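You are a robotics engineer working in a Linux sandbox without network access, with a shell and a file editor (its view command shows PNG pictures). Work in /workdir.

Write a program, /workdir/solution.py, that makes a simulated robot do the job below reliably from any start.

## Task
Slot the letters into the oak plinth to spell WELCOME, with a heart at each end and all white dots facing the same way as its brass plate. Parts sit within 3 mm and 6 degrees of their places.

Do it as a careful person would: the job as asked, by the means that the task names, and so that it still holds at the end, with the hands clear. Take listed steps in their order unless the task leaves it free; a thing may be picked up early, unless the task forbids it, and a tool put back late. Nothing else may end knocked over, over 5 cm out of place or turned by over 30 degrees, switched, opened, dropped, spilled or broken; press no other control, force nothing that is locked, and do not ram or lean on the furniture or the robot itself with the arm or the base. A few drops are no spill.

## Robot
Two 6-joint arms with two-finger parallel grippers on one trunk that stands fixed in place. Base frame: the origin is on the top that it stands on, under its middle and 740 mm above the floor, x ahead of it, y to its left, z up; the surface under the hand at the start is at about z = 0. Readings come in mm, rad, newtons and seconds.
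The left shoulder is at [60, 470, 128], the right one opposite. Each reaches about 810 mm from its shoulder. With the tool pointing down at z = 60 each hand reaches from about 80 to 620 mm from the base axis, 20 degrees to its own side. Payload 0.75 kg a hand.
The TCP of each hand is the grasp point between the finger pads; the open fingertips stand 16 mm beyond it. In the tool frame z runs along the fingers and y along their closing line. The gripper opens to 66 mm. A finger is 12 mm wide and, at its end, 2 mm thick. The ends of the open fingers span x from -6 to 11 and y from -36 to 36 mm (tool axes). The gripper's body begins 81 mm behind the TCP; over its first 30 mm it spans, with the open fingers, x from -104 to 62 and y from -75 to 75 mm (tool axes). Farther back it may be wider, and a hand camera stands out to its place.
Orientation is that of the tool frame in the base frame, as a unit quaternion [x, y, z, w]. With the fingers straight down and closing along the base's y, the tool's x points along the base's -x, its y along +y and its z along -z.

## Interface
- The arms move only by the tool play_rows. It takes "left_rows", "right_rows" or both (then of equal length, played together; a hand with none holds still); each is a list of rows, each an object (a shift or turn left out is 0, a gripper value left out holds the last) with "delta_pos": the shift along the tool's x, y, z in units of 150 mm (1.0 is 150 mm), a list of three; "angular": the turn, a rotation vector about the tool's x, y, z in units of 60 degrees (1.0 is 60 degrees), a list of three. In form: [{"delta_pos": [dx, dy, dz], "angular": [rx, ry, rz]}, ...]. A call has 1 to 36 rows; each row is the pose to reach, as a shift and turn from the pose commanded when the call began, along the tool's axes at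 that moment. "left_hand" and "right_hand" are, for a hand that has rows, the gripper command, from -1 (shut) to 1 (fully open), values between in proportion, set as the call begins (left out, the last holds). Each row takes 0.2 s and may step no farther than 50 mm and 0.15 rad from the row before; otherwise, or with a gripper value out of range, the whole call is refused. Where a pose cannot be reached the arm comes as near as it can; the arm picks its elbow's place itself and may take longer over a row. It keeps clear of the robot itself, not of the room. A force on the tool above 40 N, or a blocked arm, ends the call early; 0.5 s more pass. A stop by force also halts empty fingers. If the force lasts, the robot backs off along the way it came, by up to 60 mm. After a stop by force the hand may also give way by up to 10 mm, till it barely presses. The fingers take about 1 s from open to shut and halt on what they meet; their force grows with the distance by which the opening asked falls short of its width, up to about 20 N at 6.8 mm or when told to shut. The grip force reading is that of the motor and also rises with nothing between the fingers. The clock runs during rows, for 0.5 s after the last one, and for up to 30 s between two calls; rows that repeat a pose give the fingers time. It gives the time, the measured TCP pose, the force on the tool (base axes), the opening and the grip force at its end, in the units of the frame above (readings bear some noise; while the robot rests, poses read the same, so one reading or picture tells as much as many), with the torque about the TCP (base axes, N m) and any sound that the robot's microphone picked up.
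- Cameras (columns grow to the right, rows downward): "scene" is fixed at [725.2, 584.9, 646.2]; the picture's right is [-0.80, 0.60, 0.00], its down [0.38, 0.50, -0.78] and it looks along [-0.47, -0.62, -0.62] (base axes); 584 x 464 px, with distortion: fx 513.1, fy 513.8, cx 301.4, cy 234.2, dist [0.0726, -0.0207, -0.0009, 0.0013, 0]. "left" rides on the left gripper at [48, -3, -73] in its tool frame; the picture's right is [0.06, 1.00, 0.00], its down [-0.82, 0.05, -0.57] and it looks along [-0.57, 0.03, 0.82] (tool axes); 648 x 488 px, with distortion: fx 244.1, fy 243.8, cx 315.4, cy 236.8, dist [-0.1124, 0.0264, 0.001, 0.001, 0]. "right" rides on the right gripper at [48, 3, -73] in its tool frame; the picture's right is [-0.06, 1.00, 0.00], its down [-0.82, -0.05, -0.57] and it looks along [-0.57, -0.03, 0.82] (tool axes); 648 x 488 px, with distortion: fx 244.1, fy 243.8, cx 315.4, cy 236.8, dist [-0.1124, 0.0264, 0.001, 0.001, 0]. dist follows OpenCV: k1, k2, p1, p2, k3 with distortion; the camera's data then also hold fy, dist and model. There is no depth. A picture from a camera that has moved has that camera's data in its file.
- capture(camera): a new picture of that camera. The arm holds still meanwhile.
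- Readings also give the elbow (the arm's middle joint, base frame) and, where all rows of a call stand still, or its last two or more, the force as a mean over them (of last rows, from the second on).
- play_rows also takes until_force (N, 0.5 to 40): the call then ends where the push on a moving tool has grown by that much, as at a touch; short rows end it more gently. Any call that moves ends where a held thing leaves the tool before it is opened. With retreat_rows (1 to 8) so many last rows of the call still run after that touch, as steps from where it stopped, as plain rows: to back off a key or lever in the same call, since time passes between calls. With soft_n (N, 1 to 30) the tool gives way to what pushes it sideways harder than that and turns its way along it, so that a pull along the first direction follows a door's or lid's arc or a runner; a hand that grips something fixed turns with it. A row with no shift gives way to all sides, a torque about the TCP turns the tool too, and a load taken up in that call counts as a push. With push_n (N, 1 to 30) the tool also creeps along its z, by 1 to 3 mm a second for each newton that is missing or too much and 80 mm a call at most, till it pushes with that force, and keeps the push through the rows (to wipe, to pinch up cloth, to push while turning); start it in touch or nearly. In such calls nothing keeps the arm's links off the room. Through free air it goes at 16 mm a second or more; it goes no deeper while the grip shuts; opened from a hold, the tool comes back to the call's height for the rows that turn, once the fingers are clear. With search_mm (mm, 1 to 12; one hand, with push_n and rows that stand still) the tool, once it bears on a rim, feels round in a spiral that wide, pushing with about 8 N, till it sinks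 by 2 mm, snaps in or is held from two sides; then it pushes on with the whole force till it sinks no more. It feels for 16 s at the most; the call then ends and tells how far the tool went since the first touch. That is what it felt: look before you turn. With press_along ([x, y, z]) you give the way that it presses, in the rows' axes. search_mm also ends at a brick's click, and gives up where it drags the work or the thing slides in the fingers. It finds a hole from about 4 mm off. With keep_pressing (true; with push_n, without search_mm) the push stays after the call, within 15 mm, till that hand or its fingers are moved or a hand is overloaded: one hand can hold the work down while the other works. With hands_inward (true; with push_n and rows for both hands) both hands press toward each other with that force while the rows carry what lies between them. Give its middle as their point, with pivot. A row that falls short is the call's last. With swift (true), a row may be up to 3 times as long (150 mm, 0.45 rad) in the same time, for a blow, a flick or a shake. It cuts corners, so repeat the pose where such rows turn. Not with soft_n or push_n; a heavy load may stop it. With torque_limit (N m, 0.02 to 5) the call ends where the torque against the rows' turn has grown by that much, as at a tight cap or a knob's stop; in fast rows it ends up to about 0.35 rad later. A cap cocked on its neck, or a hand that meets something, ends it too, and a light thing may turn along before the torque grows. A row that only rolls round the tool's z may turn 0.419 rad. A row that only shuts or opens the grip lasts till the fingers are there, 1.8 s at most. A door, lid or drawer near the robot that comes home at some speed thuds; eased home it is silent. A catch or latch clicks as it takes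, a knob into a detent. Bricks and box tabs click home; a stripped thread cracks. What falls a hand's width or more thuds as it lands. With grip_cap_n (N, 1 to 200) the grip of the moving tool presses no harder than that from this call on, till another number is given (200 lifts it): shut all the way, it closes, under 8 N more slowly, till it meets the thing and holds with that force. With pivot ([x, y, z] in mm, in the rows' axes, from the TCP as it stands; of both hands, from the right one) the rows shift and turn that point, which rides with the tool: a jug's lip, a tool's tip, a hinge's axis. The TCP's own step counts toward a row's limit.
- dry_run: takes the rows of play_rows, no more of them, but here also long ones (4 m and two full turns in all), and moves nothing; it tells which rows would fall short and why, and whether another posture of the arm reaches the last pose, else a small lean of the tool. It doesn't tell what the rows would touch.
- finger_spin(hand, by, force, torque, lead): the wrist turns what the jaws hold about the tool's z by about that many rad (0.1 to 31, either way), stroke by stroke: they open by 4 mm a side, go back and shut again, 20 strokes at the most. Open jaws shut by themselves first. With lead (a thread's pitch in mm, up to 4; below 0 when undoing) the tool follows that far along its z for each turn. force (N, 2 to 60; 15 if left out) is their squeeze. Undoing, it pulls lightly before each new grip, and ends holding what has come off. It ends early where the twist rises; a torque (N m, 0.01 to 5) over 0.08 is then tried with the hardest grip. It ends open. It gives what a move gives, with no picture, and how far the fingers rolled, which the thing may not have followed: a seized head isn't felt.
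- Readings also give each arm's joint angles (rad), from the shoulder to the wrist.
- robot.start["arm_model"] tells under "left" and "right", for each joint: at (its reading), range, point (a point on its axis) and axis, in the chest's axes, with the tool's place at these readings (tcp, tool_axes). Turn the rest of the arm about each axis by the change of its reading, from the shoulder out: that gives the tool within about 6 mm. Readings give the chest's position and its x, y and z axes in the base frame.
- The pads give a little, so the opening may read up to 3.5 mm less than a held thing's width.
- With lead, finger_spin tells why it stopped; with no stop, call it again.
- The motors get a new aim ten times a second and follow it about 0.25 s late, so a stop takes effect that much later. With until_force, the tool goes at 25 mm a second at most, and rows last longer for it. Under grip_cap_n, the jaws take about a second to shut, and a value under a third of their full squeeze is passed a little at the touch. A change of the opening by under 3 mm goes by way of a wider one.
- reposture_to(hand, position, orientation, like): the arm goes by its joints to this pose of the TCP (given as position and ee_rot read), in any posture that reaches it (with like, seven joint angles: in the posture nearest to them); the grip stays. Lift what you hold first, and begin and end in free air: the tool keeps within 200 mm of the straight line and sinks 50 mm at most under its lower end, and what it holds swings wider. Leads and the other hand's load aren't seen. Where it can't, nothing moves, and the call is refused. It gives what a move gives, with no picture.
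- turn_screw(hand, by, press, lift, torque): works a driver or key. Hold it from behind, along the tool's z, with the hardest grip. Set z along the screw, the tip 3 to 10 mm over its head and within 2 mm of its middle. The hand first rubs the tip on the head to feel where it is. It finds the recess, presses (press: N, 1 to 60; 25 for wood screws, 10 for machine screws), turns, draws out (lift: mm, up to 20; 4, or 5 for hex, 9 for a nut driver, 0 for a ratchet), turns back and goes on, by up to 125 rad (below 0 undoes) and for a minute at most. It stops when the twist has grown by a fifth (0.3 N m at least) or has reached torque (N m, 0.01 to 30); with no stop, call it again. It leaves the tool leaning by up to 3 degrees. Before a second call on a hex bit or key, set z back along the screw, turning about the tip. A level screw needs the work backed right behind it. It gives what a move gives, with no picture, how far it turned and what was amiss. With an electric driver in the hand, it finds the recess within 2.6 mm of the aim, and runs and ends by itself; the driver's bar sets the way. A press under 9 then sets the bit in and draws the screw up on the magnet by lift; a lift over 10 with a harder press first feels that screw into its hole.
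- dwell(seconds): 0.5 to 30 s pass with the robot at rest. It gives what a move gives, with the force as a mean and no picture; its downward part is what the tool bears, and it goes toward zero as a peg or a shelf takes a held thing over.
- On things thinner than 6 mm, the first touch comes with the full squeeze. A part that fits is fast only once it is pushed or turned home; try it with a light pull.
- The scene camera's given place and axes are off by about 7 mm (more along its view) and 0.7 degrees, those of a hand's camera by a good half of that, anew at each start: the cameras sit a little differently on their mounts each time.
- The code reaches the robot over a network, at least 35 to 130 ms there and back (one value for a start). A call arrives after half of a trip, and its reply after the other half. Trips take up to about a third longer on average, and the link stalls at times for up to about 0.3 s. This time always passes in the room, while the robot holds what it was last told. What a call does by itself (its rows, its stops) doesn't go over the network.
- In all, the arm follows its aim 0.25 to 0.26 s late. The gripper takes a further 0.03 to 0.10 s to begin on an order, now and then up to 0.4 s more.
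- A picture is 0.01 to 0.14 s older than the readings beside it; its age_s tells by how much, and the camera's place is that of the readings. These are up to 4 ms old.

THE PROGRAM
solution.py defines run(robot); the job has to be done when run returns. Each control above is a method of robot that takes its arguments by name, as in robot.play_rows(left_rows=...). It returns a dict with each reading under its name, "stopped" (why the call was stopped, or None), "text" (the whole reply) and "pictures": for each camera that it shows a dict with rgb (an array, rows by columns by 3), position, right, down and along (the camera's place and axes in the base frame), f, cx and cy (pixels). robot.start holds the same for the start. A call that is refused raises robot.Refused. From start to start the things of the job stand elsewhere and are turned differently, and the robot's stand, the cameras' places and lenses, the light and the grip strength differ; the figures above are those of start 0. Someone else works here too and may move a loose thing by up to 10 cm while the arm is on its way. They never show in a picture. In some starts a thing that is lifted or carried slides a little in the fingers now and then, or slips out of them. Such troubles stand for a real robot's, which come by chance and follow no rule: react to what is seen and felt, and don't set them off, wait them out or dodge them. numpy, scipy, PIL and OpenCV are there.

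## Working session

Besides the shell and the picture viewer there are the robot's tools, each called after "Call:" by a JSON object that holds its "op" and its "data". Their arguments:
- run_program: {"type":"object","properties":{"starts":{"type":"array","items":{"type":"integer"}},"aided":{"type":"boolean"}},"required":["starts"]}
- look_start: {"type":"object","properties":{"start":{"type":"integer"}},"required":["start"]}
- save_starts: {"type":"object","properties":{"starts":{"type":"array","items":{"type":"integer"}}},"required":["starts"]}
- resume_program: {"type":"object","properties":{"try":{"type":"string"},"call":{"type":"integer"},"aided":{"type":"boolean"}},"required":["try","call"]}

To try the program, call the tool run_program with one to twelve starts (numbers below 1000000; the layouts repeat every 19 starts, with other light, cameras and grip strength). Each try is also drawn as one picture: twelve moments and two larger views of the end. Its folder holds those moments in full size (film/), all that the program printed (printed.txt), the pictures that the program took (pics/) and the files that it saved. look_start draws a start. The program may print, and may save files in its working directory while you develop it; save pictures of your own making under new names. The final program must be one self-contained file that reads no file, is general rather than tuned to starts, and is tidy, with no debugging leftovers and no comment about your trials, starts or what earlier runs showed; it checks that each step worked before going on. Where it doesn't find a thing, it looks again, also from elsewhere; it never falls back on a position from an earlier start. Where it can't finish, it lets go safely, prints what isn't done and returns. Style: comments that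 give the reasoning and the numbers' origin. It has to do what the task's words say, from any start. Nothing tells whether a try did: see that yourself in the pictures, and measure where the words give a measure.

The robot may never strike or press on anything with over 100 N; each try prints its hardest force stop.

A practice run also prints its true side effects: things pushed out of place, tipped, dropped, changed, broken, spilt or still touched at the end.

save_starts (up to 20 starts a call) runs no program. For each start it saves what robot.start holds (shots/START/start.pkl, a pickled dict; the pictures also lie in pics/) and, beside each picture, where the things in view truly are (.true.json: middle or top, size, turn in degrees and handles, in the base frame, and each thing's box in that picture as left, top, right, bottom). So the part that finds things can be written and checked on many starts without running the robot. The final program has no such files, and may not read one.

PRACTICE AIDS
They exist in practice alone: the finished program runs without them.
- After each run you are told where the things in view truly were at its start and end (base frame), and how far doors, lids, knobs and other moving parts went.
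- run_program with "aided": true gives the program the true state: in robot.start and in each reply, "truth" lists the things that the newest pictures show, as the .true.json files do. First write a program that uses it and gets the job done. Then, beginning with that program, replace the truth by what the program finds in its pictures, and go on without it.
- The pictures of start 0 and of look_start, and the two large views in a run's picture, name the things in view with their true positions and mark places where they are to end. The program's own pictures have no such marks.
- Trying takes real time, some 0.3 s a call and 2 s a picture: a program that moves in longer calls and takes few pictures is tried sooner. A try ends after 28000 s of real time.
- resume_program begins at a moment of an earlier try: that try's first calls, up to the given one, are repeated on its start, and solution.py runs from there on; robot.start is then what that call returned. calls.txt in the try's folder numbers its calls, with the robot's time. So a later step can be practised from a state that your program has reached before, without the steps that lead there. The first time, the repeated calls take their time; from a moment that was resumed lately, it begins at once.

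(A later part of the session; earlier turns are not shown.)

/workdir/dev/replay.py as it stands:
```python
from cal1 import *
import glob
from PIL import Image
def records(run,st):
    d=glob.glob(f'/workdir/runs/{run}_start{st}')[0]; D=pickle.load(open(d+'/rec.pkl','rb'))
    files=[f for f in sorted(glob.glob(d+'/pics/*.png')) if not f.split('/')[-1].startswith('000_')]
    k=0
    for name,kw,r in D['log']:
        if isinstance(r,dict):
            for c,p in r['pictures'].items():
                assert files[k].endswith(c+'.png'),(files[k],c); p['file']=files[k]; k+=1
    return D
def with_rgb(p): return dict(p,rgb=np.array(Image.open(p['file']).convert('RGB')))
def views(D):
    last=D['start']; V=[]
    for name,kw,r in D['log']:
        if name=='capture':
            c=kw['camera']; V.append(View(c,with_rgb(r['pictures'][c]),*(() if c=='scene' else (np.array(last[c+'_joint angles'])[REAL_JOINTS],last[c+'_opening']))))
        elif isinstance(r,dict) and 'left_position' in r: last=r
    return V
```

```bash
cd /workdir && cat src/65_*.py src/70_*.py src/72_*.py src/75_*.py
```

```text
# ---------------------------------------------------------------------------
# Finding the parts
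# ---------------------------------------------------------------------------

class Part:
    """A letter or heart at a pose."""

    def __init__(self, shape, at):
        self.shape, self.pose = shape, at
        # How surely the dots are on the face that the pose has in front; a lopsided letter shows it by its form.
        self.sure = 0.0 if shape.name in SYMMETRIC else np.inf

    def middle(self):
        return apply(self.pose, self.shape.middle)

    def box(self):
        return self.pose @ pose(at=self.shape.middle), self.shape.half

    def hides(self, eye, points):
        """Which points (base frame) it hides from an eye."""
        to_part = inverse(self.pose)
        start, ends = apply(to_part, eye), apply(to_part, points)
        return self.shape.cast(ends, unit(start - ends)) > 0

    def look_for_dots(self, view, bars, others):
        """Weighs what a view shows of the dots, and turns the pose round if they are on its back."""
        eye = view.pose[:3, 3]
        side = np.sign(apply(inverse(self.pose), eye)[1])
        points = apply(self.pose, Shape.lift(self.shape.face_points, [side * HALF_THICK]))
        # A dot is 4 mm wide, and must cover some pixels in both directions.
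        slant = side * unit(eye - points[0]) @ self.pose[:3, 1]
        width = 4 * slant * view.focal[0] / np.linalg.norm(eye - points[0])
        seen = in_sight(view, bars, points)
        if width < 1.3 or slant < 0.3 or seen.mean() < 0.5:
            return
        for part in others:
            seen &= ~part.hides(eye, points)
        colours = view.colours(view.project(points[seen]))
        if seen.mean() < 0.5 or is_paint(self.shape.colour, colours).mean() < 0.6:
            return
        # The paint's weakest colour is as strong as the rest on a dot.  Shadows leave that ratio alone.
        weak, strong = colours.T[[0, 1] if self.shape.colour == "green" else [1, 0]]
        white = (weak + 3) / (strong + 3)
        spots = (np.percentile(white, 94) - np.median(white)) / (1.001 - min(np.median(white), 1))
        # A plain face gives under 0.15, a dotted one over 0.33.
        self.sure -= side * np.clip((spots - 0.24) / 0.12, -1, 1) * min(width / 3, 1) ** 2 * seen.mean()
        if self.sure < 0:
            self.pose, self.sure = self.pose @ pose(rot_z(np.pi)), -self.sure


def plate_evidence(view, bars, plinth, parts):
    """Above 0 if a view says that the plate is on the plinth's -y side, below 0 if on its other side."""
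    eye = apply(inverse(plinth.pose), view.pose[:3, 3])
    side = np.sign(eye[1])
    eye[1] -= side * plinth.size[1] / 2
    # Pixels to a mm of the side's height.
    fineness = view.focal[0] / np.linalg.norm(eye) * side * eye[1] / np.hypot(eye[1], eye[2])
    steps = []
    # The plate is 100 x 16 mm, in the middle of the side.  Both its ends must show the same step in colour.
    for end in (-1, 1):
        means = []
        for xs in (np.arange(22, 46, 2.0), np.arange(55, 80, 2.0)):
            points = apply(plinth.pose, np.array([(end * x, side * (plinth.size[1] / 2 + 1), z)
                                                  for x in xs for z in (11, 14, 17)]))
            seen = in_sight(view, bars, points)
            for part in parts:
                seen &= ~part.hides(view.pose[:3, 3], points)
            if seen.mean() < 0.5 or fineness < 0.12:
                return 0.0
            means.append(np.log(np.median(view.colours(view.project(points[seen])), 0) + 10))
        steps.append(means[1] - means[0])
    contrast = np.sqrt(max(steps[0] @ steps[1], 0))
    return -side * np.clip((contrast - 0.14) / 0.08, -1, 1) * min(fineness / 0.5, 1) ** 2


def nearest_views(views, bars, at, count):
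    """The views that show a place (a small cloud of points) best, from ways that differ."""
    middle = at.mean(0)
    ways = unit(np.array([view.pose[:3, 3] for view in views]) - middle)
    worth = np.array([in_sight(view, bars, at).mean() * view.focal[0] / np.linalg.norm(view.pose[:3, 3] - middle)
                      for view in views])
    chosen = []
    while len(chosen) < count and worth.max() > 0.12:
        chosen.append(int(np.argmax(worth)))
        worth *= 1 - 0.6 * np.maximum(ways @ ways[chosen[-1]], 0) ** 8
        worth[chosen[-1]] = 0
    return [views[k] for k in chosen]


def carve(views, bars, points, kinds):
    """For each kind of paint, the share of the views that show it at each point; 0 where they can't tell its depth."""
    hits, ways = np.zeros((len(kinds), len(points)), np.float32), np.zeros((len(kinds), len(points), 3), np.float32)
    misses = np.zeros(len(points), np.float32)
    alive = np.arange(len(points))
    for view in views:
        some = alive[in_sight(view, bars, points[alive])]
        local = view.local(points[some])
        kind = view.kind_at(view.lens(local))
        weight = np.minimum(view.focal[0] / np.linalg.norm(local, axis=1), 1)
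        misses[some] += weight * (kind <= WOODEN)
        for k, wanted in enumerate(kinds):
            hit = kind == wanted
            hits[k, some[hit]] += weight[hit]
            ways[k, some[hit]] += weight[hit, None] * unit(local[hit]) @ view.pose[:3, :3].T
        alive = alive[misses[alive] < 1.5 + hits[:, alive].max(0)]
    # Rays that run within 12 degrees of one another leave the depth open.
    crossed = np.linalg.norm(ways, axis=-1) < 0.98 * hits
    return crossed * hits / (hits + misses + 0.2)


def likeness(shape, at, views, bars):
    """The area (mm2) of paint and wood that the views show where this pose has them, less twice the area
    where they show the table; and the share of its paint that they confirm."""
    score, confirmed, paint = 0.0, 0.0, 1e-6
    corners = apply(at, shape.hull_points)
    for view in views:
        outline = view.project(corners)
        depth = np.linalg.norm(view.local(corners.mean(0)))
        low, high = np.maximum(outline.min(0), 0), np.minimum(outline.max(0), view.size - 1)
        stride = max(1.5 * view.focal[0] / depth, 1.0)
        pixels = np.stack(np.meshgrid(*[np.arange(a, b, stride) for a, b in zip(low, high)]), -1).reshape(-1, 2)
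        if len(pixels) < 10:
            continue
        relative = inverse(at) @ view.pose
        rays = view.rays(pixels)
        label, reach = shape.cast(relative[:3, 3], rays @ relative[:3, :3].T, depth=True)
        met = label > 0
        label, pixels = label[met], pixels[met]
        seen = in_sight(view, bars, apply(view.pose, rays[met] * reach[met, None]))
        label, kind = label[seen], view.kind_at(pixels[seen])
        area = (stride * depth / view.focal[0]) ** 2 * min(view.focal[0] / depth, 1)
        right = np.sum((label == PAINT) & (kind == PAINTED[shape.colour]))
        wrong = np.sum((label == PAINT) & (kind <= WOODEN))
        score += area * (right - 2 * wrong + np.sum((label == WOOD) * np.select([kind == WOODEN, kind == 0], [1, -1], -0.5)))
        confirmed, paint = confirmed + area * right, paint + area * (right + wrong)
    return score / max(len(views), 1), confirmed / paint


def guesses(shapes, poses_of, solid, corner, cell, shifts, count):
    """The best poses of the shapes by how much of their paint lies in a carved volume.

    poses_of(shape) lists poses about the volume's middle; each is tried at all shifts (in cells).
    """
    strides = np.array(solid.strides) // solid.itemsize
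    middle = corner + cell * (np.array(solid.shape) // 2) * [1, 1, 0]
    found = []
    for shape in shapes:
        poses = poses_of(shape)
        points = np.einsum("pij,nj->pni", poses[:, :3, :3], shape.paint_points) + poses[:, None, :3, 3]
        cells = np.round((points + middle - corner) / cell).astype(int) @ strides
        scores = np.array([solid.take(cells + shift @ strides, mode="clip").sum(1) for shift in shifts])
        best, kept = scores.max(0), []
        for k in np.argsort(-best):
            at = shifted(poses[k], middle + cell * shifts[scores[:, k].argmax()])
            twins = [at, at @ pose(rot_z(np.pi))][:1 + (shape.name in SYMMETRIC)]
            if all(gap(twin, earlier)[1] > 35 * DEG for twin in twins for earlier in kept):
                kept.append(at)
                found.append((best[k] * 0.97 ** len(kept), shape, at))
                if len(kept) == count:
                    break
    return [guess[1:] for guess in sorted(found, key=lambda guess: -guess[0])[:count]]


def resting_poses(shape):
    poses = np.array([pose(rot_z(yaw)) @ rest for rest in shape.rests for yaw in np.arange(0, 360, 15) * DEG])
    poses[:, :2, 3] -= (poses[:, :3, :3] @ shape.paint_points.mean(0) + poses[:, :3, 3])[:, :2]
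    return poses


def tumbled_poses(shape):
    """Poses turned every way, for a part that leans on something."""
    poses = np.array([pose(rot) for rot in Rotation.random(1500, np.random.default_rng(0)).as_matrix()])
    poses[:, :2, 3] = -(poses[:, :3, :3] @ shape.paint_points.mean(0))[:, :2]
    poses[:, 2, 3] = -(poses[:, 2, :3] @ shape.hull_points.T).min(1)
    return poses


def identify(views, bars, known, shapes, seed):
    """The part that best explains the paint round a seed, or None."""
    cell = 4.0
    corner = np.r_[seed[:2] - 22 * cell, 0.0]
    points = corner + cell * np.moveaxis(np.indices((45, 45, 34)), 0, -1)
    views = nearest_views(views, bars, seed + 25 * np.r_[np.eye(3), -np.eye(3)], 8)
    share = carve(views, bars, points.reshape(-1, 3), [PAINTED[shapes[0].colour]]).reshape(points.shape[:3])
    for part in known:
        share[part.shape.clearance(apply(inverse(part.pose), points)) < 1] = 0
    solid = (4 * share - 2.6).clip(-1.2, 1).astype(np.float32)
    shifts = np.array([(x, y, z) for x in range(-5, 6) for y in range(-5, 6) for z in (0, 2, 4) if x * x + y * y < 30])
    best = (0.0, 0.0, None)
    for poses_of, shifts, count in ((resting_poses, shifts, 10), (tumbled_poses, shifts[(shifts % 2 == 0).all(1)], 14)):
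        for shape, at in guesses(shapes, poses_of, solid, corner, cell, shifts, count):
            at, rim = fit_part(shape, at, views[:5], bars, ANY_WAY, (8, 5, 3))
            score, confirmed = likeness(shape, at, views, bars)
            if confirmed > 0.8 and rim > 0.35 and score > best[0]:
                best = (score, confirmed, Part(shape, at))
        if best[1] > 0.92:
            break
    if best[2]:
        best[2].pose = fit_part(best[2].shape, best[2].pose, views, bars, ANY_WAY, (3, 2, 2))[0]
    return best[2]


def find_parts(views, bars, known):
    """The parts, other than the known ones, that the views show."""
    cell = 8.0
    points = np.array([-40, -664, 4]) + cell * np.moveaxis(np.indices((102, 167, 12)), 0, -1)
    found = []
    for colour, share in zip(PAINTED, carve(views, bars, points.reshape(-1, 3), list(PAINTED.values()))):
        spots = points.reshape(-1, 3)[share > 0.7]
        while True:
            parts = known + found
            for part in parts:
                spots = spots[part.shape.clearance(apply(inverse(part.pose), spots)) > 7]
            names = [name for name in SHAPES if SHAPES[name].colour == colour
                     and (WORD + (SPARE,)).count(name) > sum(part.shape.name == name for part in parts)]
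            near = np.linalg.norm(spots[:, None] - spots, axis=-1) < 30
            # The smallest part fills 30 cells.
            if not names or not len(spots) or near.sum(1).max() < 10:
                break
            cluster = near[near.sum(1).argmax()]
            part = identify(views, bars, parts, [SHAPES[name] for name in names], spots[cluster].mean(0))
            if part:
                found.append(part)
            else:
                spots = spots[~cluster]
    return found


# ---------------------------------------------------------------------------
# What the arms must keep clear of
# ---------------------------------------------------------------------------

# The table ends about 700 mm to either side, and a wall may stand right there.
SIDE_LIMIT = 665.0
FRONT_LIMIT = 780.0
TRUNK_RADIUS = 48.0
# An arm's base: the plate's radius and height, then the column's.
PLATE, COLUMN = (118.0, 9.0), (72.0, 190.0)
LINK_RADIUS = 36.0
PARK = np.array([0.0, -0.2, 1.45, 0.0, 1.75, 0.0])


def box_distance(local, half):
    beyond = np.abs(local) - half
    return np.linalg.norm(np.maximum(beyond, 0), axis=-1) + np.minimum(beyond.max(-1), 0)


def fixed_clearance(points):
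    """How far points are from the table, the room's sides, the trunk and the arms' bases."""
    x, y, z = np.moveaxis(points, -1, 0)
    from_waist = np.hypot(x - SHOULDER["left"][0], np.abs(y) - SHOULDER["left"][1])
    return np.minimum.reduce([z, SIDE_LIMIT - np.abs(y), FRONT_LIMIT - x, np.hypot(x, y) - TRUNK_RADIUS]
                             + [np.maximum(from_waist - radius, z - top) for radius, top in (PLATE, COLUMN)])


class Obstacles:
    """The fixed things, and the boxes of some bars and parts."""

    def __init__(self, things):
        boxes = [thing.box() for thing in things]
        self.poses = np.array([at for at, _ in boxes]).reshape(-1, 4, 4)
        self.halves = np.array([half for _, half in boxes]).reshape(-1, 3)

    def box_clearance(self, points, enough=40.0):
        """How far each point is from the nearest box, up to enough."""
        middle = points.mean(0)
        reach = np.linalg.norm(points - middle, axis=1).max() + enough
        out = np.full(len(points), enough)
        offsets = np.einsum("ni,nij->nj", middle - self.poses[:, :3, 3], self.poses[:, :3, :3])
        near = box_distance(offsets, self.halves) < reach
        for at, half in zip(self.poses[near], self.halves[near]):
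            out = np.minimum(out, box_distance((points - at[:3, 3]) @ at[:3, :3], half))
        return out

    def clearance(self, points):
        return np.minimum(self.box_clearance(points), fixed_clearance(points)).min()

    def arm_clearance(self, hand, q, tool):
        """The room round the gripper's body and the links, also from the arm's own upper arm."""
        joints = chain(hand, q)[1]
        shoulder, elbow, wrist = joints[1:4]
        kink = shoulder + rot_z(MIRROR[hand] * q[0]) @ rot_y(q[1]) @ (UPPER_ARM * UP)
        body = apply(tool, BODY_POINTS)
        upper = unit(kink - shoulder)
        along = ((body - shoulder) @ upper).clip(0, UPPER_ARM[2])
        own = np.linalg.norm(body - shoulder - along[:, None] * upper, axis=1).min()
        links = np.r_[np.linspace(wrist, elbow, 4), [kink]]
        spare = np.minimum(self.box_clearance(links, 80.0), fixed_clearance(links)).min()
        return min(self.clearance(body), min(own, spare) - LINK_RADIUS)


# ---------------------------------------------------------------------------
# Ways to hold a part
# ---------------------------------------------------------------------------

# The fingers touch with their last 12 mm; this is the middle of that patch in the tool's frame.
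PAD = np.array([2.5, 0.0, 9.0])
PAD_POINTS = np.array([(x, 0, z) for x in (-4, -2, 0, 2, 4) for z in (-5, -2.5, 0, 2.5, 5)])
# The open fingers stand this far off a part on each side: as a rule, and where things are crowded.
WIDE_GAP, NARROW_GAP = 8.0, 4.5
# Where a part has two parallel narrow sides, besides its collar: x, z and the width there.
SIDES = {"E": [(0, 73.5, 37.2)], "L": [(-12.9, 45, 11.4), (-12.9, 65, 11.4)], "O": [(0, 49, 45)],
         "M": [(0, 35, 48), (0, 55, 48)], "heart": [(0, 48, 49)]}


class Grasp:
    """The tool's pose in a part's frame, and the part's width between the fingers."""

    def __init__(self, tool, width, cost=0.0):
        self.tool, self.width, self.cost = tool, width, cost
        self.by_faces = abs(tool[1, 1]) > 0.7

    def opening(self, finger_gap):
        return min(self.width + 2 * finger_gap, FULL_OPENING)

    def as_closed(self, tool):
        """The grasp that results if the fingers shut at this pose: they centre the part and turn it square to them."""
        closing = self.tool[:3, 1]
        pad = apply(tool, PAD)
        pad -= closing * ((pad - apply(self.tool, PAD)) @ closing)
        return Grasp(pad_pose(closing, unit(tool[:3, 2] - closing * (tool[:3, 2] @ closing)), pad), self.width, self.cost)


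def pad_pose(closing, along, at):
    rot = np.array([np.cross(closing, along), closing, along]).T
    return pose(rot, at - rot @ PAD)


def face_grasps(shape):
    """Grasps on the two faces from all round the outline, at the best spot in each of nine zones."""
    spots = Shape.lift(shape.grid(2.0, PAINT), [0])
    # Any lower, the fingertips would meet the plinth.
    spots = spots[spots[:, 2] > 26]
    zones = 3 * np.digitize(spots[:, 2], (40, 60)) + np.digitize(spots[:, 0], (-12, 12))
    for angle in np.arange(0, 360, 15) * DEG:
        along = np.array([np.sin(angle), 0, -np.cos(angle)])
        patches = spots[:, None] + PAD_POINTS @ pad_pose([0, 1, 0], along, PAD)[:3, :3].T
        bare, slid = ((shape.lookup(shape.labels, (patches + UP * slide)[..., ::2]) == 0).mean(1) for slide in (0, 6))
        # The pads should keep their hold if the part slides down a little.  Near the tenon and over it,
        # a push on the tenon has least leverage.
        costs = 5 * bare + 2 * slid + 0.4 * (spots[:, 0] / 17) ** 2 + spots[:, 2] / 80
        for zone in np.unique(zones[bare < 0.3]):
            best = np.argmin(np.where((zones == zone) & (bare < 0.3), costs, np.inf))
            for flip in (1, -1):
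                yield Grasp(pad_pose([0, flip, 0], along, spots[best]), 2 * HALF_THICK, costs[best])


def side_grasps(shape):
    """Grasps on the narrow sides, which alone can take a part that lies on its face."""
    for x, z, width in SIDES.get(shape.name, []) + [(0, 17.3, 48)]:
        for angle in np.arange(-90, 91, 7.5) * DEG:
            along = np.array([0, np.sin(angle), -np.cos(angle)])
            # Off the middle by 4 mm, the fingertips stay clear of a table under the far face.
            at = np.array([x, -4 * np.clip(angle / (30 * DEG), -1, 1), z])
            for flip in (1, -1):
                yield Grasp(pad_pose([flip, 0, 0], along, at), width, 2.5 if z < COLLAR_TOP else 1.5)


def fits(shape, grasp):
    """Whether the open fingers and the gripper's body are clear of the part itself."""
    return (shape.clearance(apply(grasp.tool, finger_points(grasp.opening(WIDE_GAP)))).min() > 4
            and shape.clearance(apply(grasp.tool, BODY_POINTS)).min() > 10)


GRASPS = {name: [grasp for grasp in (*face_grasps(shape), *side_grasps(shape)) if fits(shape, grasp)]
          for name, shape in SHAPES.items()}


# ---------------------------------------------------------------------------
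# Paths.  The hand comes to every place from straight above, and crosses the
# table only at a height where nothing stands.
# ---------------------------------------------------------------------------

# The tallest thing is a letter in the plinth, at 95 mm.
CRUISE = 122.0
# The first stretch above a place must be exactly upright, to clear a socket.
STRAIGHT = 30.0
# The least room left round the fingers, and how much more the gripper's body gets, as it is known less well.
MARGIN, BODY_DOUBT = 3.0, 4.0


class Paths:
    """Paths for one hand among obstacles.  A load is given as points in the tool's frame."""

    def __init__(self, cal, hand, things, opening, load=np.zeros((0, 3))):
        self.cal, self.hand = cal, hand
        self.obstacles = Obstacles(things)
        self.fingers, self.load = finger_points(opening), load

    def room(self, q):
        """The clearance of fingers and arm."""
        tool = self.cal.tool(self.hand, q)
        return min(self.obstacles.clearance(apply(tool, self.fingers)),
                   self.obstacles.arm_clearance(self.hand, q, tool) - BODY_DOUBT)

    def load_room(self, q):
        points = apply(self.cal.tool(self.hand, q), self.load)
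        return self.obstacles.clearance(points) if len(points) else np.inf

    def lowest(self, q):
        return apply(self.cal.tool(self.hand, q), np.r_[self.fingers, BODY_POINTS, self.load])[:, 2].min()

    def ascent(self, q, height=CRUISE):
        """From q straight up to that height, and the length of the straight part.

        Where the arm is too short for that, it goes on by its shoulder alone.
        """
        rises = np.arange(0, height - self.lowest(q) + 10, 10.0)
        tools = np.array([shifted(self.cal.tool(self.hand, q), UP * rise) for rise in rises[1:]]).reshape(-1, 4, 4)
        upward = self.cal.joints(self.hand, tools)
        path = [q] + list(upward[np.cumsum(strain(upward)) < np.inf])
        straight = 10.0 * (len(path) - 1) if len(path) < len(rises) else np.inf
        while self.lowest(path[-1]) < height and len(path) < len(rises) + 4:
            path.append(path[-1] - [0, 0.02, 0, 0, 0, 0])
        return path, straight

    def shaft_room(self, q, loaded):
        """The least clearance on the way up from q; the load counts once it is out of its socket."""
        path, straight = self.ascent(q)
        if straight < STRAIGHT:
            return -np.inf
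        return min([self.room(q) for q in path[::2]] + [self.load_room(q) for q in path[2::2] if loaded])

    def route(self, start, goal):
        """Three paths: up, across and down."""
        for height, by in ((CRUISE, []), (CRUISE + 50, []), (CRUISE, [PARK]), (CRUISE + 110, [])):
            up, down = self.ascent(start, height)[0], self.ascent(goal, height)[0][::-1]
            across = subdivide(self.hand, [up[-1]] + by + [down[0]], 25.0)
            rooms = [min(self.room(q), self.load_room(q), self.lowest(q) - CRUISE + 25) for q in across]
            # Close to the trunk or to its own base the arm may stay as close as it is at the ends.
            if min(rooms) > min(12, rooms[0] - 2, rooms[-1] - 2):
                return up[1:], by + down[:1], down[1:]
        raise Setback("there is no clear way for the " + self.hand + " arm")
```

```bash
cd /workdir && cat src/80_*.py src/84_*.py src/86_*.py
```

```text
# ---------------------------------------------------------------------------
# Planning how a part gets to its socket.  An option is (cost, hand, grasp).
# ---------------------------------------------------------------------------

Step = namedtuple("Step", "cost hand grasp opening to seats socket", defaults=[None])


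def leaning(tools):
    """The cost of the tool's lean, 1 at 35 degrees; infinite where the gripper would touch the table."""
    lean = np.arccos(np.clip(-tools[..., 2, 2], -1, 1))
    heights = tools[..., 2, :3] @ OUTPOSTS.T + tools[..., 2, 3:]
    clear = np.all(heights > MARGIN + np.array([0, 0, BODY_DOUBT, BODY_DOUBT]), -1) & (lean < 80 * DEG)
    return np.where(clear, (lean / (35 * DEG)) ** 2, np.inf)


class Planner:
    """Finds the next step for a part.

    The step goes to the seat if one grasp serves at both ends.  Otherwise the part is stood on
    the table, where the other hand or another grasp can take it on.  If even that can't be
    done, it is laid down where it can be stood up from.
    """

    # What a further step is worth in the costs of grasps.
    DETOUR = 4.0

    def __init__(self, cal, others, part, finger_gap, failures):
        self.cal, self.others, self.part, self.shape = cal, others, part, part.shape
        self.finger_gap = finger_gap
        # After a failure, chance is added to the costs, so that the next try differs.
        self.chance, self.rng = min(failures, 3), np.random.default_rng(failures)

    def next_step(self, seat, held=None):
        """held: the hand and the grasp, if the part is in a hand already."""
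        grasps, upright = GRASPS[self.shape.name], self.shape.rests[0]
        source = None if held else self.part.pose
        picks = [(0.0, *held)] if held else self.options(source, grasps)
        steps = [self.direct(picks, source, seat)]
        if not steps[0] or steps[0].cost > 2 * self.DETOUR:
            seatings = self.options(seat, [grasp for grasp in grasps if grasp.by_faces])
            steps.append(self.relay(picks, source, upright, seatings, seat))
        if not any(steps):
            standings = [(grasp.cost / 2 + leaning(grasp.tool), hand, grasp) for grasp in grasps for hand in HANDS]
            steps = [self.relay(picks, source, rest, standings, None) for rest in self.shape.rests]
        return min(filter(None, steps), key=lambda step: step.cost, default=None)

    def step(self, cost, hand, grasp, to, seats):
        return Step(cost, hand, grasp, grasp.opening(self.finger_gap), to, seats)

    def reach(self, hand, grasp, poses):
        """The cost, obstacles aside, of a grasp at a pose of the part or at each of an array of poses."""
        tools = poses @ grasp.tool
        return grasp.cost / 2 + leaning(tools) + sum(strain(self.cal.joints(hand, pose(at=UP * rise) @ tools)) / 2
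                                                     for rise in (0, STRAIGHT))

    def tightness(self, hand, grasp, at, whole=True, loaded=False):
        """The cost of the narrowest clearance on the whole way down to a grasp, or only at its end."""
        load = apply(inverse(grasp.tool), self.shape.edge_at[::3])
        paths = Paths(self.cal, hand, self.others, grasp.opening(self.finger_gap), load)
        q = self.cal.joints(hand, at @ grasp.tool)
        room = paths.room(q)
        if whole and room > MARGIN:
            room = paths.shaft_room(q, loaded)
        return (max(10 - room, 0) / 5) ** 2 if room > MARGIN else np.inf

    def options(self, at, grasps):
        found = []
        for grasp in grasps:
            for hand in HANDS if leaning(at @ grasp.tool) < np.inf else ():
                cost = self.reach(hand, grasp, at) + self.chance * self.rng.random()
                if cost < np.inf:
                    found.append((cost + self.tightness(hand, grasp, at, whole=False), hand, grasp))
        return [option for option in found if option[0] < np.inf]

    def direct(self, picks, source, seat):
        best = None
        bounds = [(cost + self.reach(hand, grasp, seat), hand, grasp) for cost, hand, grasp in picks if grasp.by_faces]
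        for cost, hand, grasp in sorted(bounds, key=lambda option: option[0]):
            if cost < (best.cost if best else np.inf):
                cost += self.tightness(hand, grasp, seat, loaded=True)
            if cost < (best.cost if best else np.inf) and (source is None or self.tightness(hand, grasp, source) < np.inf):
                best = self.step(cost, hand, grasp, seat, True)
        return best

    def shortlist(self, options, rest, end, loaded):
        """Of the options that serve on a rest and at their other end, the cheapest for each lean and height."""
        kept = {}
        for cost, hand, grasp in sorted(options, key=lambda option: option[0]):
            kind = (hand, apply(grasp.tool, PAD)[2] // 20, *np.round(grasp.tool[:3, :3].ravel(), 2))
            if kind not in kept and cost + leaning(rest @ grasp.tool) < np.inf:
                if end is None or self.tightness(hand, grasp, end, loaded=loaded) < np.inf:
                    kept[kind] = (cost, hand, grasp)
        return list(kept.values())

    def free_poses(self, rest):
        """Poses on the table with room round them, and their costs."""
        spots = np.array([(x, y, 0.0) for x in range(140, 561, 30) for y in range(-510, 511, 30)])
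        room = np.minimum(Obstacles(self.others).box_clearance(spots, 90.0), fixed_clearance(spots + 150 * UP) - 50)
        room -= np.linalg.norm(apply(rest, self.shape.hull_points)[:, :2], axis=1).max()
        yaws = np.arange(0, 360, 15) * DEG
        poses = np.array([pose(rot_z(yaw), spot) for spot in spots[room > 8] for yaw in yaws]).reshape(-1, 4, 4)
        # The middle of the table is seen best, and what topples there stays within reach.
        costs = (np.maximum(45 - room, 0) / 25) ** 2 + (np.linalg.norm(spots - [280, 0, 0], axis=1) / 450) ** 2
        return poses @ rest, np.repeat(costs[room > 8], len(yaws))

    def relay(self, picks, source, rest, onward, seat):
        """A step to a pose on the table from which one of the onward options can take the part."""
        picks = self.shortlist(picks, rest, source, False)
        onward = self.shortlist(onward, rest, seat, True) if picks else []
        poses, crowding = self.free_poses(rest)
        if not (onward and len(poses)):
            return None
        puts, takes = (np.transpose([cost + self.reach(hand, grasp, poses) for cost, hand, grasp in options])
                       for options in (picks, onward))
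        bounds = self.DETOUR + crowding + puts.min(1) + takes.min(1)
        best = None
        for k in np.argsort(bounds)[:300]:
            if bounds[k] >= (best.cost - 0.5 if best else np.inf):
                break
            cost, (_, hand, grasp) = self.cheapest(picks, puts[k], poses[k])
            if cost < np.inf:
                cost += self.DETOUR + crowding[k] + self.cheapest(onward, takes[k], poses[k])[0]
            if cost < (best.cost if best else np.inf):
                best = self.step(cost, hand, grasp, poses[k], False)
        return best

    def cheapest(self, options, bounds, at):
        """Of the few options that look cheapest at a pose, the one that is so among the obstacles, and its cost."""
        least, best = np.inf, options[0]
        for k in np.argsort(bounds)[:8]:
            cost = bounds[k] + self.tightness(*options[k][1:], at) if bounds[k] < least - 0.3 else np.inf
            if cost < least:
                least, best = cost, options[k]
        return least, best


# ---------------------------------------------------------------------------
# The robot at work: moving, looking, and handling the parts
# ---------------------------------------------------------------------------

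Hold = namedtuple("Hold", "hand part grasp")


class Mover:
    """Moves one arm at a time among the known things; the other one waits at its own side."""

    def __init__(self, robot):
        self.robot = robot
        self.arms = {hand: Arm(robot, hand) for hand in HANDS}
        self.cal = Calibration(robot.start)
        self.parts = []
        self.hold = None
        self.working = None

    def things(self, but=None):
        return self.cal.bars + [part for part in self.parts if part is not but]

    def tool(self, hand):
        return self.cal.tool(hand, self.arms[hand].q)

    def paths(self, hand, but=None):
        opening = self.arms[hand].opening
        if self.hold and self.hold.hand == hand:
            load = apply(inverse(self.hold.grasp.tool), self.hold.part.shape.edge_at[::3])
            return Paths(self.cal, hand, self.things(self.hold.part), opening, load)
        return Paths(self.cal, hand, self.things(but), opening)

    def travel(self, hand, goal):
        if self.working not in (None, hand):
            self.park(self.working)
        self.working = hand
        # A call for each leg keeps the lagging arm from cutting the corners.
        for leg in self.paths(hand).route(self.arms[hand].q, goal):
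            if leg:
                self.arms[hand].follow(leg)

    def park(self, hand):
        self.travel(hand, PARK)
        self.working = None

    def open(self, hand, opening):
        if abs(self.arms[hand].opening - opening) > 1.5:
            self.arms[hand].fingers(opening)

    def glide(self, hand, goal, step, learn=True):
        """Takes the tool along a straight line, by step (mm) a row."""
        start = self.tool(hand)
        shares = np.linspace(0, 1, int(gap(start, goal)[0] / 8) + 2)[1:]
        path = self.cal.joints(hand, np.array([between(start, goal, share) for share in shares]))
        if np.isnan(path).any():
            raise Setback("the place is out of reach")
        self.arms[hand].follow(path, step, learn)

    def shaft(self, hand, tool, but=None):
        """The way down to a tool pose from the cruising height."""
        paths, q = self.paths(hand, but), self.cal.joints(hand, tool)
        if not strain(q) < np.inf or paths.shaft_room(q, True) < MARGIN / 2:
            raise Setback("the way down is not clear")
        return paths.ascent(q)[0][::-1]

    def settle(self, hand, goal, point, tolerance):
        """Corrects the arm until a point of the tool's frame is where the goal has it; returns the miss."""
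        for _ in range(4):
            if np.linalg.norm(apply(goal, point) - apply(self.tool(hand), point)) < tolerance:
                break
            self.glide(hand, goal, 6.0)
        return apply(self.tool(hand), point) - apply(goal, point)

    def rise(self, hand, step=45.0):
        path = self.paths(hand).ascent(self.arms[hand].q)[0]
        if len(path) > 1:
            self.arms[hand].follow(path[1:], step)


# Tool poses (x, y, z, yaw, tilt in degrees) from which the right hand's camera covers its half of the
# table from several sides, with the arm inside the table's edges.  The left hand mirrors them.
SURVEY = [(400, -250, 220, 90, 0), (180, -370, 180, 75, -15), (310, -490, 160, 105, 0), (480, -500, 200, 105, 0),
          (450, -220, 200, 135, -45), (250, 10, 220, 75, -30), (160, -270, 200, 15, 15), (400, -180, 200, 0, 0),
          (380, -410, 200, -90, 0), (390, -380, 160, 0, -45)]


def aimed_tool(yaw, tilt, at=(0, 0, 0)):
    return pose(rot_z(yaw * DEG) @ rot_y(np.pi + tilt * DEG), at)


class Scout(Mover):
    """Finds the things and keeps track of them."""

    def __init__(self, robot):
        super().__init__(robot)
        self.bars = make_bars()
        self.plinth = self.bars[0]

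    def picture(self, camera):
        picture = self.robot.capture(camera=camera)["pictures"][camera]
        if camera == "scene":
            view = View(camera, picture)
        else:
            view = View(camera, picture, self.arms[camera].q, self.arms[camera].opening)
            view.mask_fingers(self.cal.eye(camera))
        self.cal.place(view)
        return view

    def look(self, hand):
        """A hand's picture, brought into line with the bars."""
        view = self.picture(hand)
        if self.hold:
            self.hold.part.pose = self.tool(self.hold.hand) @ inverse(self.hold.grasp.tool)
        view.mask_parts(self.parts)
        self.cal.absorb(view)
        return view

    def survey(self):
        """Looks over the whole table, and finds the calibration, the bars and the parts from that."""
        for hand in HANDS:
            self.working = None
            self.park(hand)
            self.open(hand, FULL_OPENING)
        views = [self.picture("scene")]
        for hand in HANDS:
            for x, y, z, yaw, tilt in SURVEY:
                side = MIRROR[hand]
                self.travel(hand, backward(hand, aimed_tool(side * yaw, tilt, (x, side * y, z))))
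                views.append(self.picture(hand))
        self.calibrate(views)
        self.parts = []
        self.add_parts(views[1:])
        self.find_plate(views)

    def calibrate(self, views):
        # The scene camera is the better known one at first; the hands' views are hung on what it shows.
        for bar, spot in zip(self.bars, find_bars(self.bars, views[:1])):
            if spot is not None:
                self.cal.put_bar(bar, spot, 25.0)
        tied = [view for view in views if self.cal.absorb(view, view is views[0])]
        for bar, spot in zip(self.bars, find_bars(self.bars, tied)):
            if spot is not None:
                self.cal.put_bar(bar, spot, 5.0)
        for view in views[1:]:
            view.mask_fingers(self.cal.eye(view.camera))
        self.cal.reopen()
        self.cal.commit(self.cal.fit(views, (6, 4, 3, 2)))

    def add_parts(self, views):
        found = find_parts(views, self.cal.bars, self.parts)
        self.parts += found
        for part in found:
            for view in views:
                self.weigh_dots(part, view)

    def weigh_dots(self, part, view):
        part.look_for_dots(view, self.cal.bars, [other for other in self.parts if other is not part])

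    def viewpoint(self, target, azimuth, elevation, distance):
        """The hand and joints that come nearest to seeing a target from that way and distance, or None."""
        turns = np.array([aimed_tool(yaw, tilt) for yaw in range(0, 360, 20) for tilt in (0, -20, 20, -40, 40, -55)])
        found = []
        for hand, swing, rise, farther in itertools.product(HANDS, (0, -20, 20, -40, 40), (0, -10, 12, 24), (1, 1.25)):
            way = rot_z(azimuth + swing * DEG) @ rot_y(-elevation - rise * DEG)[:, 0]
            tools = pose(at=target + farther * distance * way) @ turns @ pose(at=-self.cal.eye(hand)[:3, 3])
            x, y, z = (-way @ tools[:, :3, :3]).T
            ahead, aside = np.arctan2(-x, z) / DEG, np.abs(np.arcsin(y)) / DEG
            # The picture is clear up to 24 degrees towards the fingers, and farther on between them.
            shown = (ahead > 0) & (ahead < np.where(aside < 6, 42, 24)) & (aside < 32)
            high = (tools[:, 2, :3] @ OUTPOSTS.T + tools[:, 2, 3:]).min(1) > CRUISE - 5
            joints = self.cal.joints(hand, tools)
            costs = (strain(joints) + (swing / 20) ** 2 + (rise / 12) ** 2 + 4 * (farther - 1) + (aside / 30) ** 2
                     + np.abs(joints - self.arms[hand].q).max(1) / 4 + (hand != self.working) / 2)
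            found += [(costs[k], hand, joints[k]) for k in np.flatnonzero(shown & high & (costs < np.inf))]
        for _, hand, q in sorted(found, key=lambda option: option[0])[:200]:
            if Paths(self.cal, hand, self.things(), FULL_OPENING).room(q) > 15:
                return hand, q
        return None

    def look_at(self, target, azimuth, elevation=45 * DEG, distance=235.0):
        """A list with the view from about there; empty if no hand gets near it."""
        found = self.viewpoint(target, azimuth, elevation, distance)
        if not found:
            return []
        hand, q = found
        self.travel(hand, q)
        self.open(hand, FULL_OPENING)
        return [self.look(hand)]

    def find_plate(self, views):
        """Turns the plinth's frame so that the plate is on its -y side."""
        plinth = self.plinth
        evidence = sum(plate_evidence(view, self.cal.bars, plinth, self.parts) for view in views)
        for way in (-90, 90, -60, 120, -120, 60):
            if abs(evidence) > 1.5:
                break
            for view in self.look_at(plinth.pose[:3, 3] + 15 * UP, heading(plinth.pose) + way * DEG, 42 * DEG, 280.0):
                evidence += plate_evidence(view, self.cal.bars, plinth, self.parts)
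        if evidence < 0:
            self.cal.put_bar(plinth, np.r_[plinth.pose[:2, 3], heading(plinth.pose) + np.pi], 0.0)

    def find_dots(self, part):
        """Looks at a symmetric part's faces until it is plain which of them has the dots."""
        normal = part.pose[:3, 1] * (1 if part.pose[2, 1] > 0 else -1)
        for turn, elevation in ((0, 42), (180, 42), (25, 55), (205, 55)):
            if part.sure > 0.6:
                break
            elevation = max(elevation * DEG, min(np.arcsin(min(normal[2], 1)), 70 * DEG))
            for view in self.look_at(part.middle(), np.arctan2(normal[1], normal[0]) + turn * DEG, elevation):
                self.weigh_dots(part, view)

    def gone(self, part, view):
        """Whether a view shows the table where a part's paint should be."""
        points = apply(part.pose, part.shape.paint_points)
        seen = in_sight(view, self.cal.bars, points)
        if seen.mean() < 0.5 or np.linalg.norm(part.middle() - view.pose[:3, 3]) > 400:
            return False
        return np.mean(view.kind_at(view.project(points[seen])) > WOODEN) < 0.5

    def search(self, spot):
        """Looks round a spot from four sides, and brings the list of parts there up to date."""
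        spot = np.r_[spot[:2], 20.0]
        views = [view for way in (0, 90, 180, 270) for view in self.look_at(spot, way * DEG, 58 * DEG, 270.0)]
        self.parts = [part for part in self.parts if not any(self.gone(part, view) for view in views)]
        self.add_parts(views)
```

```bash
cd /workdir && cat src/88_*.py dev/hooks.py dev/trace.py dev/notes.py
```

```text
class Worker(Scout):
    """Takes the parts to their sockets."""

    def __init__(self, robot):
        super().__init__(robot)
        self.failures = Counter()
        # Spots where a part was last known to be, and has to be sought.
        self.leads = []

    def lose(self, part, why):
        self.parts.remove(part)
        self.leads.append(part.middle())
        raise Setback(f"the {part.shape.name} {why}")

    def check_parts(self, view):
        for part in self.parts:
            if self.gone(part, view):
                self.lose(part, "is no longer where it was")

    def locate(self, part, view):
        """Fits a part anew to a close view."""
        at, share = fit_part(part.shape, part.pose, [view], self.cal.bars, AT_REST, (8, 5, 3, 2))
        if share < 0.5:
            self.lose(part, "doesn't look as expected")
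        part.pose = at

    def pick(self, part, step):
        hand, grasp, arm = step.hand, step.grasp, self.arms[step.hand]
        self.open(hand, step.opening)
        self.travel(hand, self.shaft(hand, part.pose @ grasp.tool, part)[0])
        view = self.look(hand)
        self.check_parts(view)
        self.locate(part, view)
        goal = part.pose @ grasp.tool
        arm.follow(self.shaft(hand, goal, part), 20.0)
        self.settle(hand, goal, PAD, 1.5)
        arm.fingers(0.0)
        if not self.has_width(hand, grasp):
            arm.fingers(step.opening)
            self.lose(part, "is not between the fingers")
        self.hold = Hold(hand, part, grasp.as_closed(inverse(part.pose) @ self.tool(hand)))
        self.glide(hand, shifted(self.tool(hand), UP * STRAIGHT), 8.0)

    def has_width(self, hand, grasp):
        # The pads give by up to 3.5 mm.
        return -5 < self.arms[hand].opening - grasp.width < 2.5

    def check_hold(self):
        """Measures how the part sits in the fingers."""
        hand, part, grasp = self.hold
        view = self.look(hand)
        eye = self.cal.eye(hand)
        tool = view.pose @ inverse(eye)
        at = tool @ inverse(grasp.tool)
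        spread = adjoint(shifted(tool @ pose(at=PAD), -apply(at, part.shape.middle))) @ IN_HAND
        at, share = fit_part(part.shape, at, [view], self.cal.bars, spread, (8, 5, 3, 2), eye=eye)
        self.hold = Hold(hand, part, Grasp(inverse(at) @ tool, grasp.width, grasp.cost))
        return share

    def put(self, step):
        hand, part, _ = self.hold
        arm = self.arms[hand]
        depth = SOCKET_DEPTH if step.seats else 0.0

        def above(height):
            to = self.plinth.seat(step.socket) if step.seats else step.to
            return shifted(to, UP * height) @ self.hold.grasp.tool

        self.travel(hand, self.shaft(hand, above(depth + 8))[0])
        self.check_hold()
        arm.follow(self.shaft(hand, above(depth + 8)), 20.0)
        self.check_hold()
        foot = inverse(self.hold.grasp.tool)[:3, 3]
        self.glide(hand, above(depth + 3), 4.0)
        self.settle(hand, above(depth + 3), foot, 0.9)
        self.glide(hand, above(0.5), 4.0, learn=False)
        self.settle(hand, self.tool(hand), foot, 0.9)
        part.pose = shifted(above(0), 0) @ inverse(self.hold.grasp.tool)
        arm.fingers(step.opening)
        self.hold = None
        self.rise(hand, 20.0)
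        self.locate(part, self.look(hand))

    def seated(self, k):
        return next((part for part in self.parts if part.shape.name == WORD[k]
                     and np.all(np.array(gap(part.pose, self.plinth.seat(k))) < (3, 6 * DEG))), None)

    def tasks(self):
        """The open sockets, the hardest to reach first, each with the part that is to go there."""
        done = [self.seated(k) for k in range(len(WORD))]
        pairs = []
        for name in set(WORD):
            sockets = [k for k in range(len(WORD)) if WORD[k] == name and not done[k]]
            loose = [part for part in self.parts if part.shape.name == name and part not in done]
            pairs += min((list(zip(sockets, order)) for order in itertools.permutations(loose)),
                         key=lambda match: sum(gap(self.plinth.seat(k), part.pose)[0] ** 2 for k, part in match))
        return sorted(pairs, key=lambda pair: -min(np.linalg.norm(self.plinth.seat(pair[0])[:3, 3] - shoulder)
                                                   for shoulder in SHOULDER.values()))

    def plan(self, k, part, held=None):
        for finger_gap in (WIDE_GAP, NARROW_GAP):
            planner = Planner(self.cal, self.things(part), part, finger_gap, self.failures[k])
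            step = planner.next_step(self.plinth.seat(k), held)
            if step:
                return step._replace(socket=k)
        return None

    def work(self):
        for arm in self.arms.values():
            arm.sync()
        self.survey()
        for _ in range(40):
            try:
                while self.leads:
                    self.search(self.leads.pop())
                if not self.tasks():
                    break
                for k, part in self.tasks():
                    self.find_dots(part)
                    step = self.plan(k, part)
                    if step:
                        self.pick(part, step)
                        self.put(step)
                        break
            except Setback as setback:
                print("Setback:", setback)
                if self.hold or isinstance(setback, Stopped):
                    return
                self.rise(self.working)
        self.park(self.working)


def run(robot):
    Worker(robot).work()


# ---- development only: record every call for replay, log the steps, keep states for resuming ----
import pickle as _pickle, time as _time, traceback as _tb, os as _os, functools as _ft
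_LOG = open("log.txt", "w")
_REC = None
np.set_printoptions(linewidth=220, suppress=True, precision=1)


def _say(*a):
    print(f"[{len(_REC.log)}]", *a, file=_LOG, flush=True)


class _Recorder:
    def __init__(self, robot):
        self._robot, self.start, self.Refused, self.log = robot, robot.start, robot.Refused, []

    def __getattr__(self, name):
        def call(**kw):
            try:
                r = getattr(self._robot, name)(**kw)
            except self.Refused as e:
                self.log.append((name, kw, e.args and str(e)))
                _say("REFUSED", name, e)
                raise
            keep = dict(r)
            keep["pictures"] = {c: {k: v for k, v in p.items() if k != "rgb"} for c, p in (r.get("pictures") or {}).items()}
            self.log.append((name, kw, keep))
            if r.get("stopped"):
                _say("STOPPED", r["stopped"])
            return r
        return call


exec(open("/workdir/dev/trace.py").read())
_run = run


def run(robot):
    global _REC
    _REC = rec = _Recorder(robot)
    t = _time.time()
    try:
        _run(rec)
    except Exception:
        _say("CRASH", _tb.format_exc())
        print("CRASH", _tb.format_exc()[-900:])
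    _pickle.dump(dict(start=robot.start, log=rec.log, notes=_NOTES), open("rec.pkl", "wb"))
    print("real", round(_time.time() - t), "cpu", round(_time.process_time()), "calls", len(rec.log))
_NOTES = []
def _wrap(cls, name):
    def deco(f):
        old = getattr(cls, name)
        setattr(cls, name, lambda self, *a, **k: f(self, lambda: old(self, *a, **k), *a, **k))
    return deco
def _tw(t): return to_twist(t) * np.r_[1, 1, 1, [1 / DEG] * 3]
def _ps(at): return f"{at[:3,3]} yaw {heading(at)/DEG:.0f} up {np.round(at[2,:3]*100).astype(int)}"
def _truth(w, part):
    r = next((r for n, k, r in _REC.log[::-1] if n == "capture"), {})
    c = [t for t in r.get("truth") or [] if "dotted" in t["name"] and np.linalg.norm(part.middle() - t["centre"]) < 30]
    if not c: return ""
    t = min(c, key=lambda t: np.linalg.norm(part.middle() - t["centre"]))
    return f"TRUTH d {part.middle() - t['centre']} dyaw {wrap(heading(part.pose) - t['yaw']*DEG)/DEG:.1f} tilt {t['tilt']} (est {np.arccos(min(1,part.pose[2,2]))/DEG:.1f})"
def _note(kind, w, **kw):
    _NOTES.append(dict(kind=kind, call=len(_REC.log), x=w.cal.x.copy(), bars=[b.pose.copy() for b in w.cal.bars], parts=[(p.shape.name, p.pose.copy()) for p in w.parts], **kw))
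@_wrap(Scout, "survey")
def _(w, go, *a):
    go(); _say("SURVEY", [_ps(b.pose) for b in w.cal.bars])
    for p in w.parts: _say("   ", p.shape.name, _ps(p.pose), round(p.sure, 1))
@_wrap(Scout, "look")
def _(w, go, hand):
    v = go(); w.last_view = v
    _note("look", w, pose=v.pose.copy(), hand=hand, eye=w.cal.eye(hand), hold=w.hold and (w.hold.part.shape.name, w.hold.grasp.tool.copy()))
    _say("  look", hand, [tuple(map(int, b.agreement(v))) for b in w.cal.bars], "slack", v.slack * np.r_[1, 1, 1, [1 / DEG] * 3]); return v
@_wrap(Scout, "search")
def _(w, go, spot):
    _say("SEARCH", spot); old = list(w.parts); go()
    _say("   found", [(p.shape.name, _ps(p.pose), round(p.sure, 1)) for p in w.parts if p not in old], "total", len(w.parts))
@_wrap(Scout, "find_dots")
def _(w, go, p):
    s = p.sure; go()
    if s != p.sure: _say("DOTS", p.shape.name, round(s, 2), round(p.sure, 2))
@_wrap(Worker, "pick")
def _(w, go, p, s):
    _say(f"PICK {p.shape.name}->{s.socket} {s.hand} {'A' if s.grasp.by_faces else 'B'} pad {apply(s.grasp.tool, PAD)} x {s.grasp.tool[:3,0]} lean {np.arccos(-(p.pose@s.grasp.tool)[2,2])/DEG:.0f}>{np.arccos(-(s.to@s.grasp.tool)[2,2])/DEG:.0f} cost {s.cost:.1f}", "SEAT" if s.seats else _ps(s.to))
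    go(); a = w.arms[s.hand]; _say("  held", a.opening, a.grip, "off plan", _tw(inverse(s.grasp.tool) @ w.hold.grasp.tool))
@_wrap(Worker, "locate")
def _(w, go, p, v, *a):
    old = p.pose.copy()
    try: go()
    finally: _say("  locate", p.shape.name, _tw(inverse(old) @ p.pose), "share %.2f" % fit_part(p.shape, p.pose, [v], w.cal.bars, AT_REST, (2,))[1], _truth(w, p))
@_wrap(Worker, "check_hold")
def _(w, go, *a):
    old = w.hold.grasp.tool; r = go(); h = w.hold
    h.part.pose = w.last_view.pose @ inverse(w.cal.eye(h.hand)) @ inverse(h.grasp.tool)
    _say("  hold", _tw(old @ inverse(h.grasp.tool)), r and np.round(r, 2), "open", w.arms[h.hand].opening, _truth(w, h.part))
    if _os.path.exists("/workdir/dev/SCENE"): v = w.picture("scene"); _note("scene", w, pose=v.pose.copy())
    return r
@_wrap(Mover, "glide")
def _(w, go, hand, goal, *a, **k):
    go(); t = w.tool(hand); _say("    glide miss", t[:3, 3] - goal[:3, 3], "ang %.1f" % (gap(t, goal)[1] / DEG), "z %.1f" % t[2, 3], "F", w.arms[hand].force)
_se = Setback.__init__
Setback.__init__ = lambda self, *a: (_say("SETBACK", *a), Exception.__init__(self, *a))[1]
from replay import *
def load(run,st):
    D=records(run,st); last=D['start']; caps={}
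    for i,(name,kw,r) in enumerate(D['log']):
        if name=='capture': caps[i+1]=(kw['camera'],r,last)
        elif isinstance(r,dict) and 'left_position' in r: last=r
    D['caps']=caps; return D
def view_of(D,n):
    c,r,last=D['caps'][n['call']]
    v=View(c,with_rgb(r['pictures'][c]),*(() if c=='scene' else (np.array(last[c+'_joint angles'])[REAL_JOINTS],last[c+'_opening'])))
    v.pose=n['pose']
    if c!='scene': v.mask_fingers(n['eye'])
    bars=make_bars()[:len(n['bars'])]
    for b,p in zip(bars,n['bars']): b.pose=p
    return v,bars,r.get('truth')
def overlay(v,bars,items,eye=None,size=400,half=None):
    """items: (shape,at,colour)"""
    px=v.project(apply(items[0][1],items[0][0].hull_points)); c=((px.max(0)+px.min(0))/2); h=half or (px.max(0)-px.min(0)).max()*.62+4
    s=size/2/h; M=np.array([[s,0,size/2-s*c[0]],[0,s,size/2-s*c[1]]]); im=cv2.warpAffine(v.rgb[...,::-1].copy(),M,(size,size),flags=cv2.INTER_CUBIC)
    for S,at,col in items:
        idx,found,nor,off,rim,n=match_part(S,at,v,bars,3,eye)
        for p,f,r in zip(v.project(apply(at,S.edge_at[idx])),found,rim):
            a=tuple((p*s+M[:,2]).round().astype(int)); b=tuple((f*s+M[:,2]).round().astype(int))
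            cv2.line(im,a,b,(0,255,255),1); cv2.circle(im,a,2 if r else 1,col,-1)
    return im
def sheet(ims,cols,path):
    ims=ims+[ims[0]*0]*(-len(ims)%cols); cv2.imwrite(path,np.vstack([np.hstack(ims[i:i+cols]) for i in range(0,len(ims),cols)]))
if __name__=='__main__':
    D=load(sys.argv[1],int(sys.argv[2])); ims=[]
    for n in D['notes']:
        if n['kind']=='look' and n['hold'] and n['call'] in map(int,sys.argv[3:]):
            v,bars,_=view_of(D,n); S=SHAPES[n['hold'][0]]; at=v.pose@inverse(n['eye'])@inverse(n['hold'][1])
            ims.append(overlay(v,bars,[(S,at,(0,0,255))],n['eye']))
    sheet(ims,3,'../v/hold.png')
```

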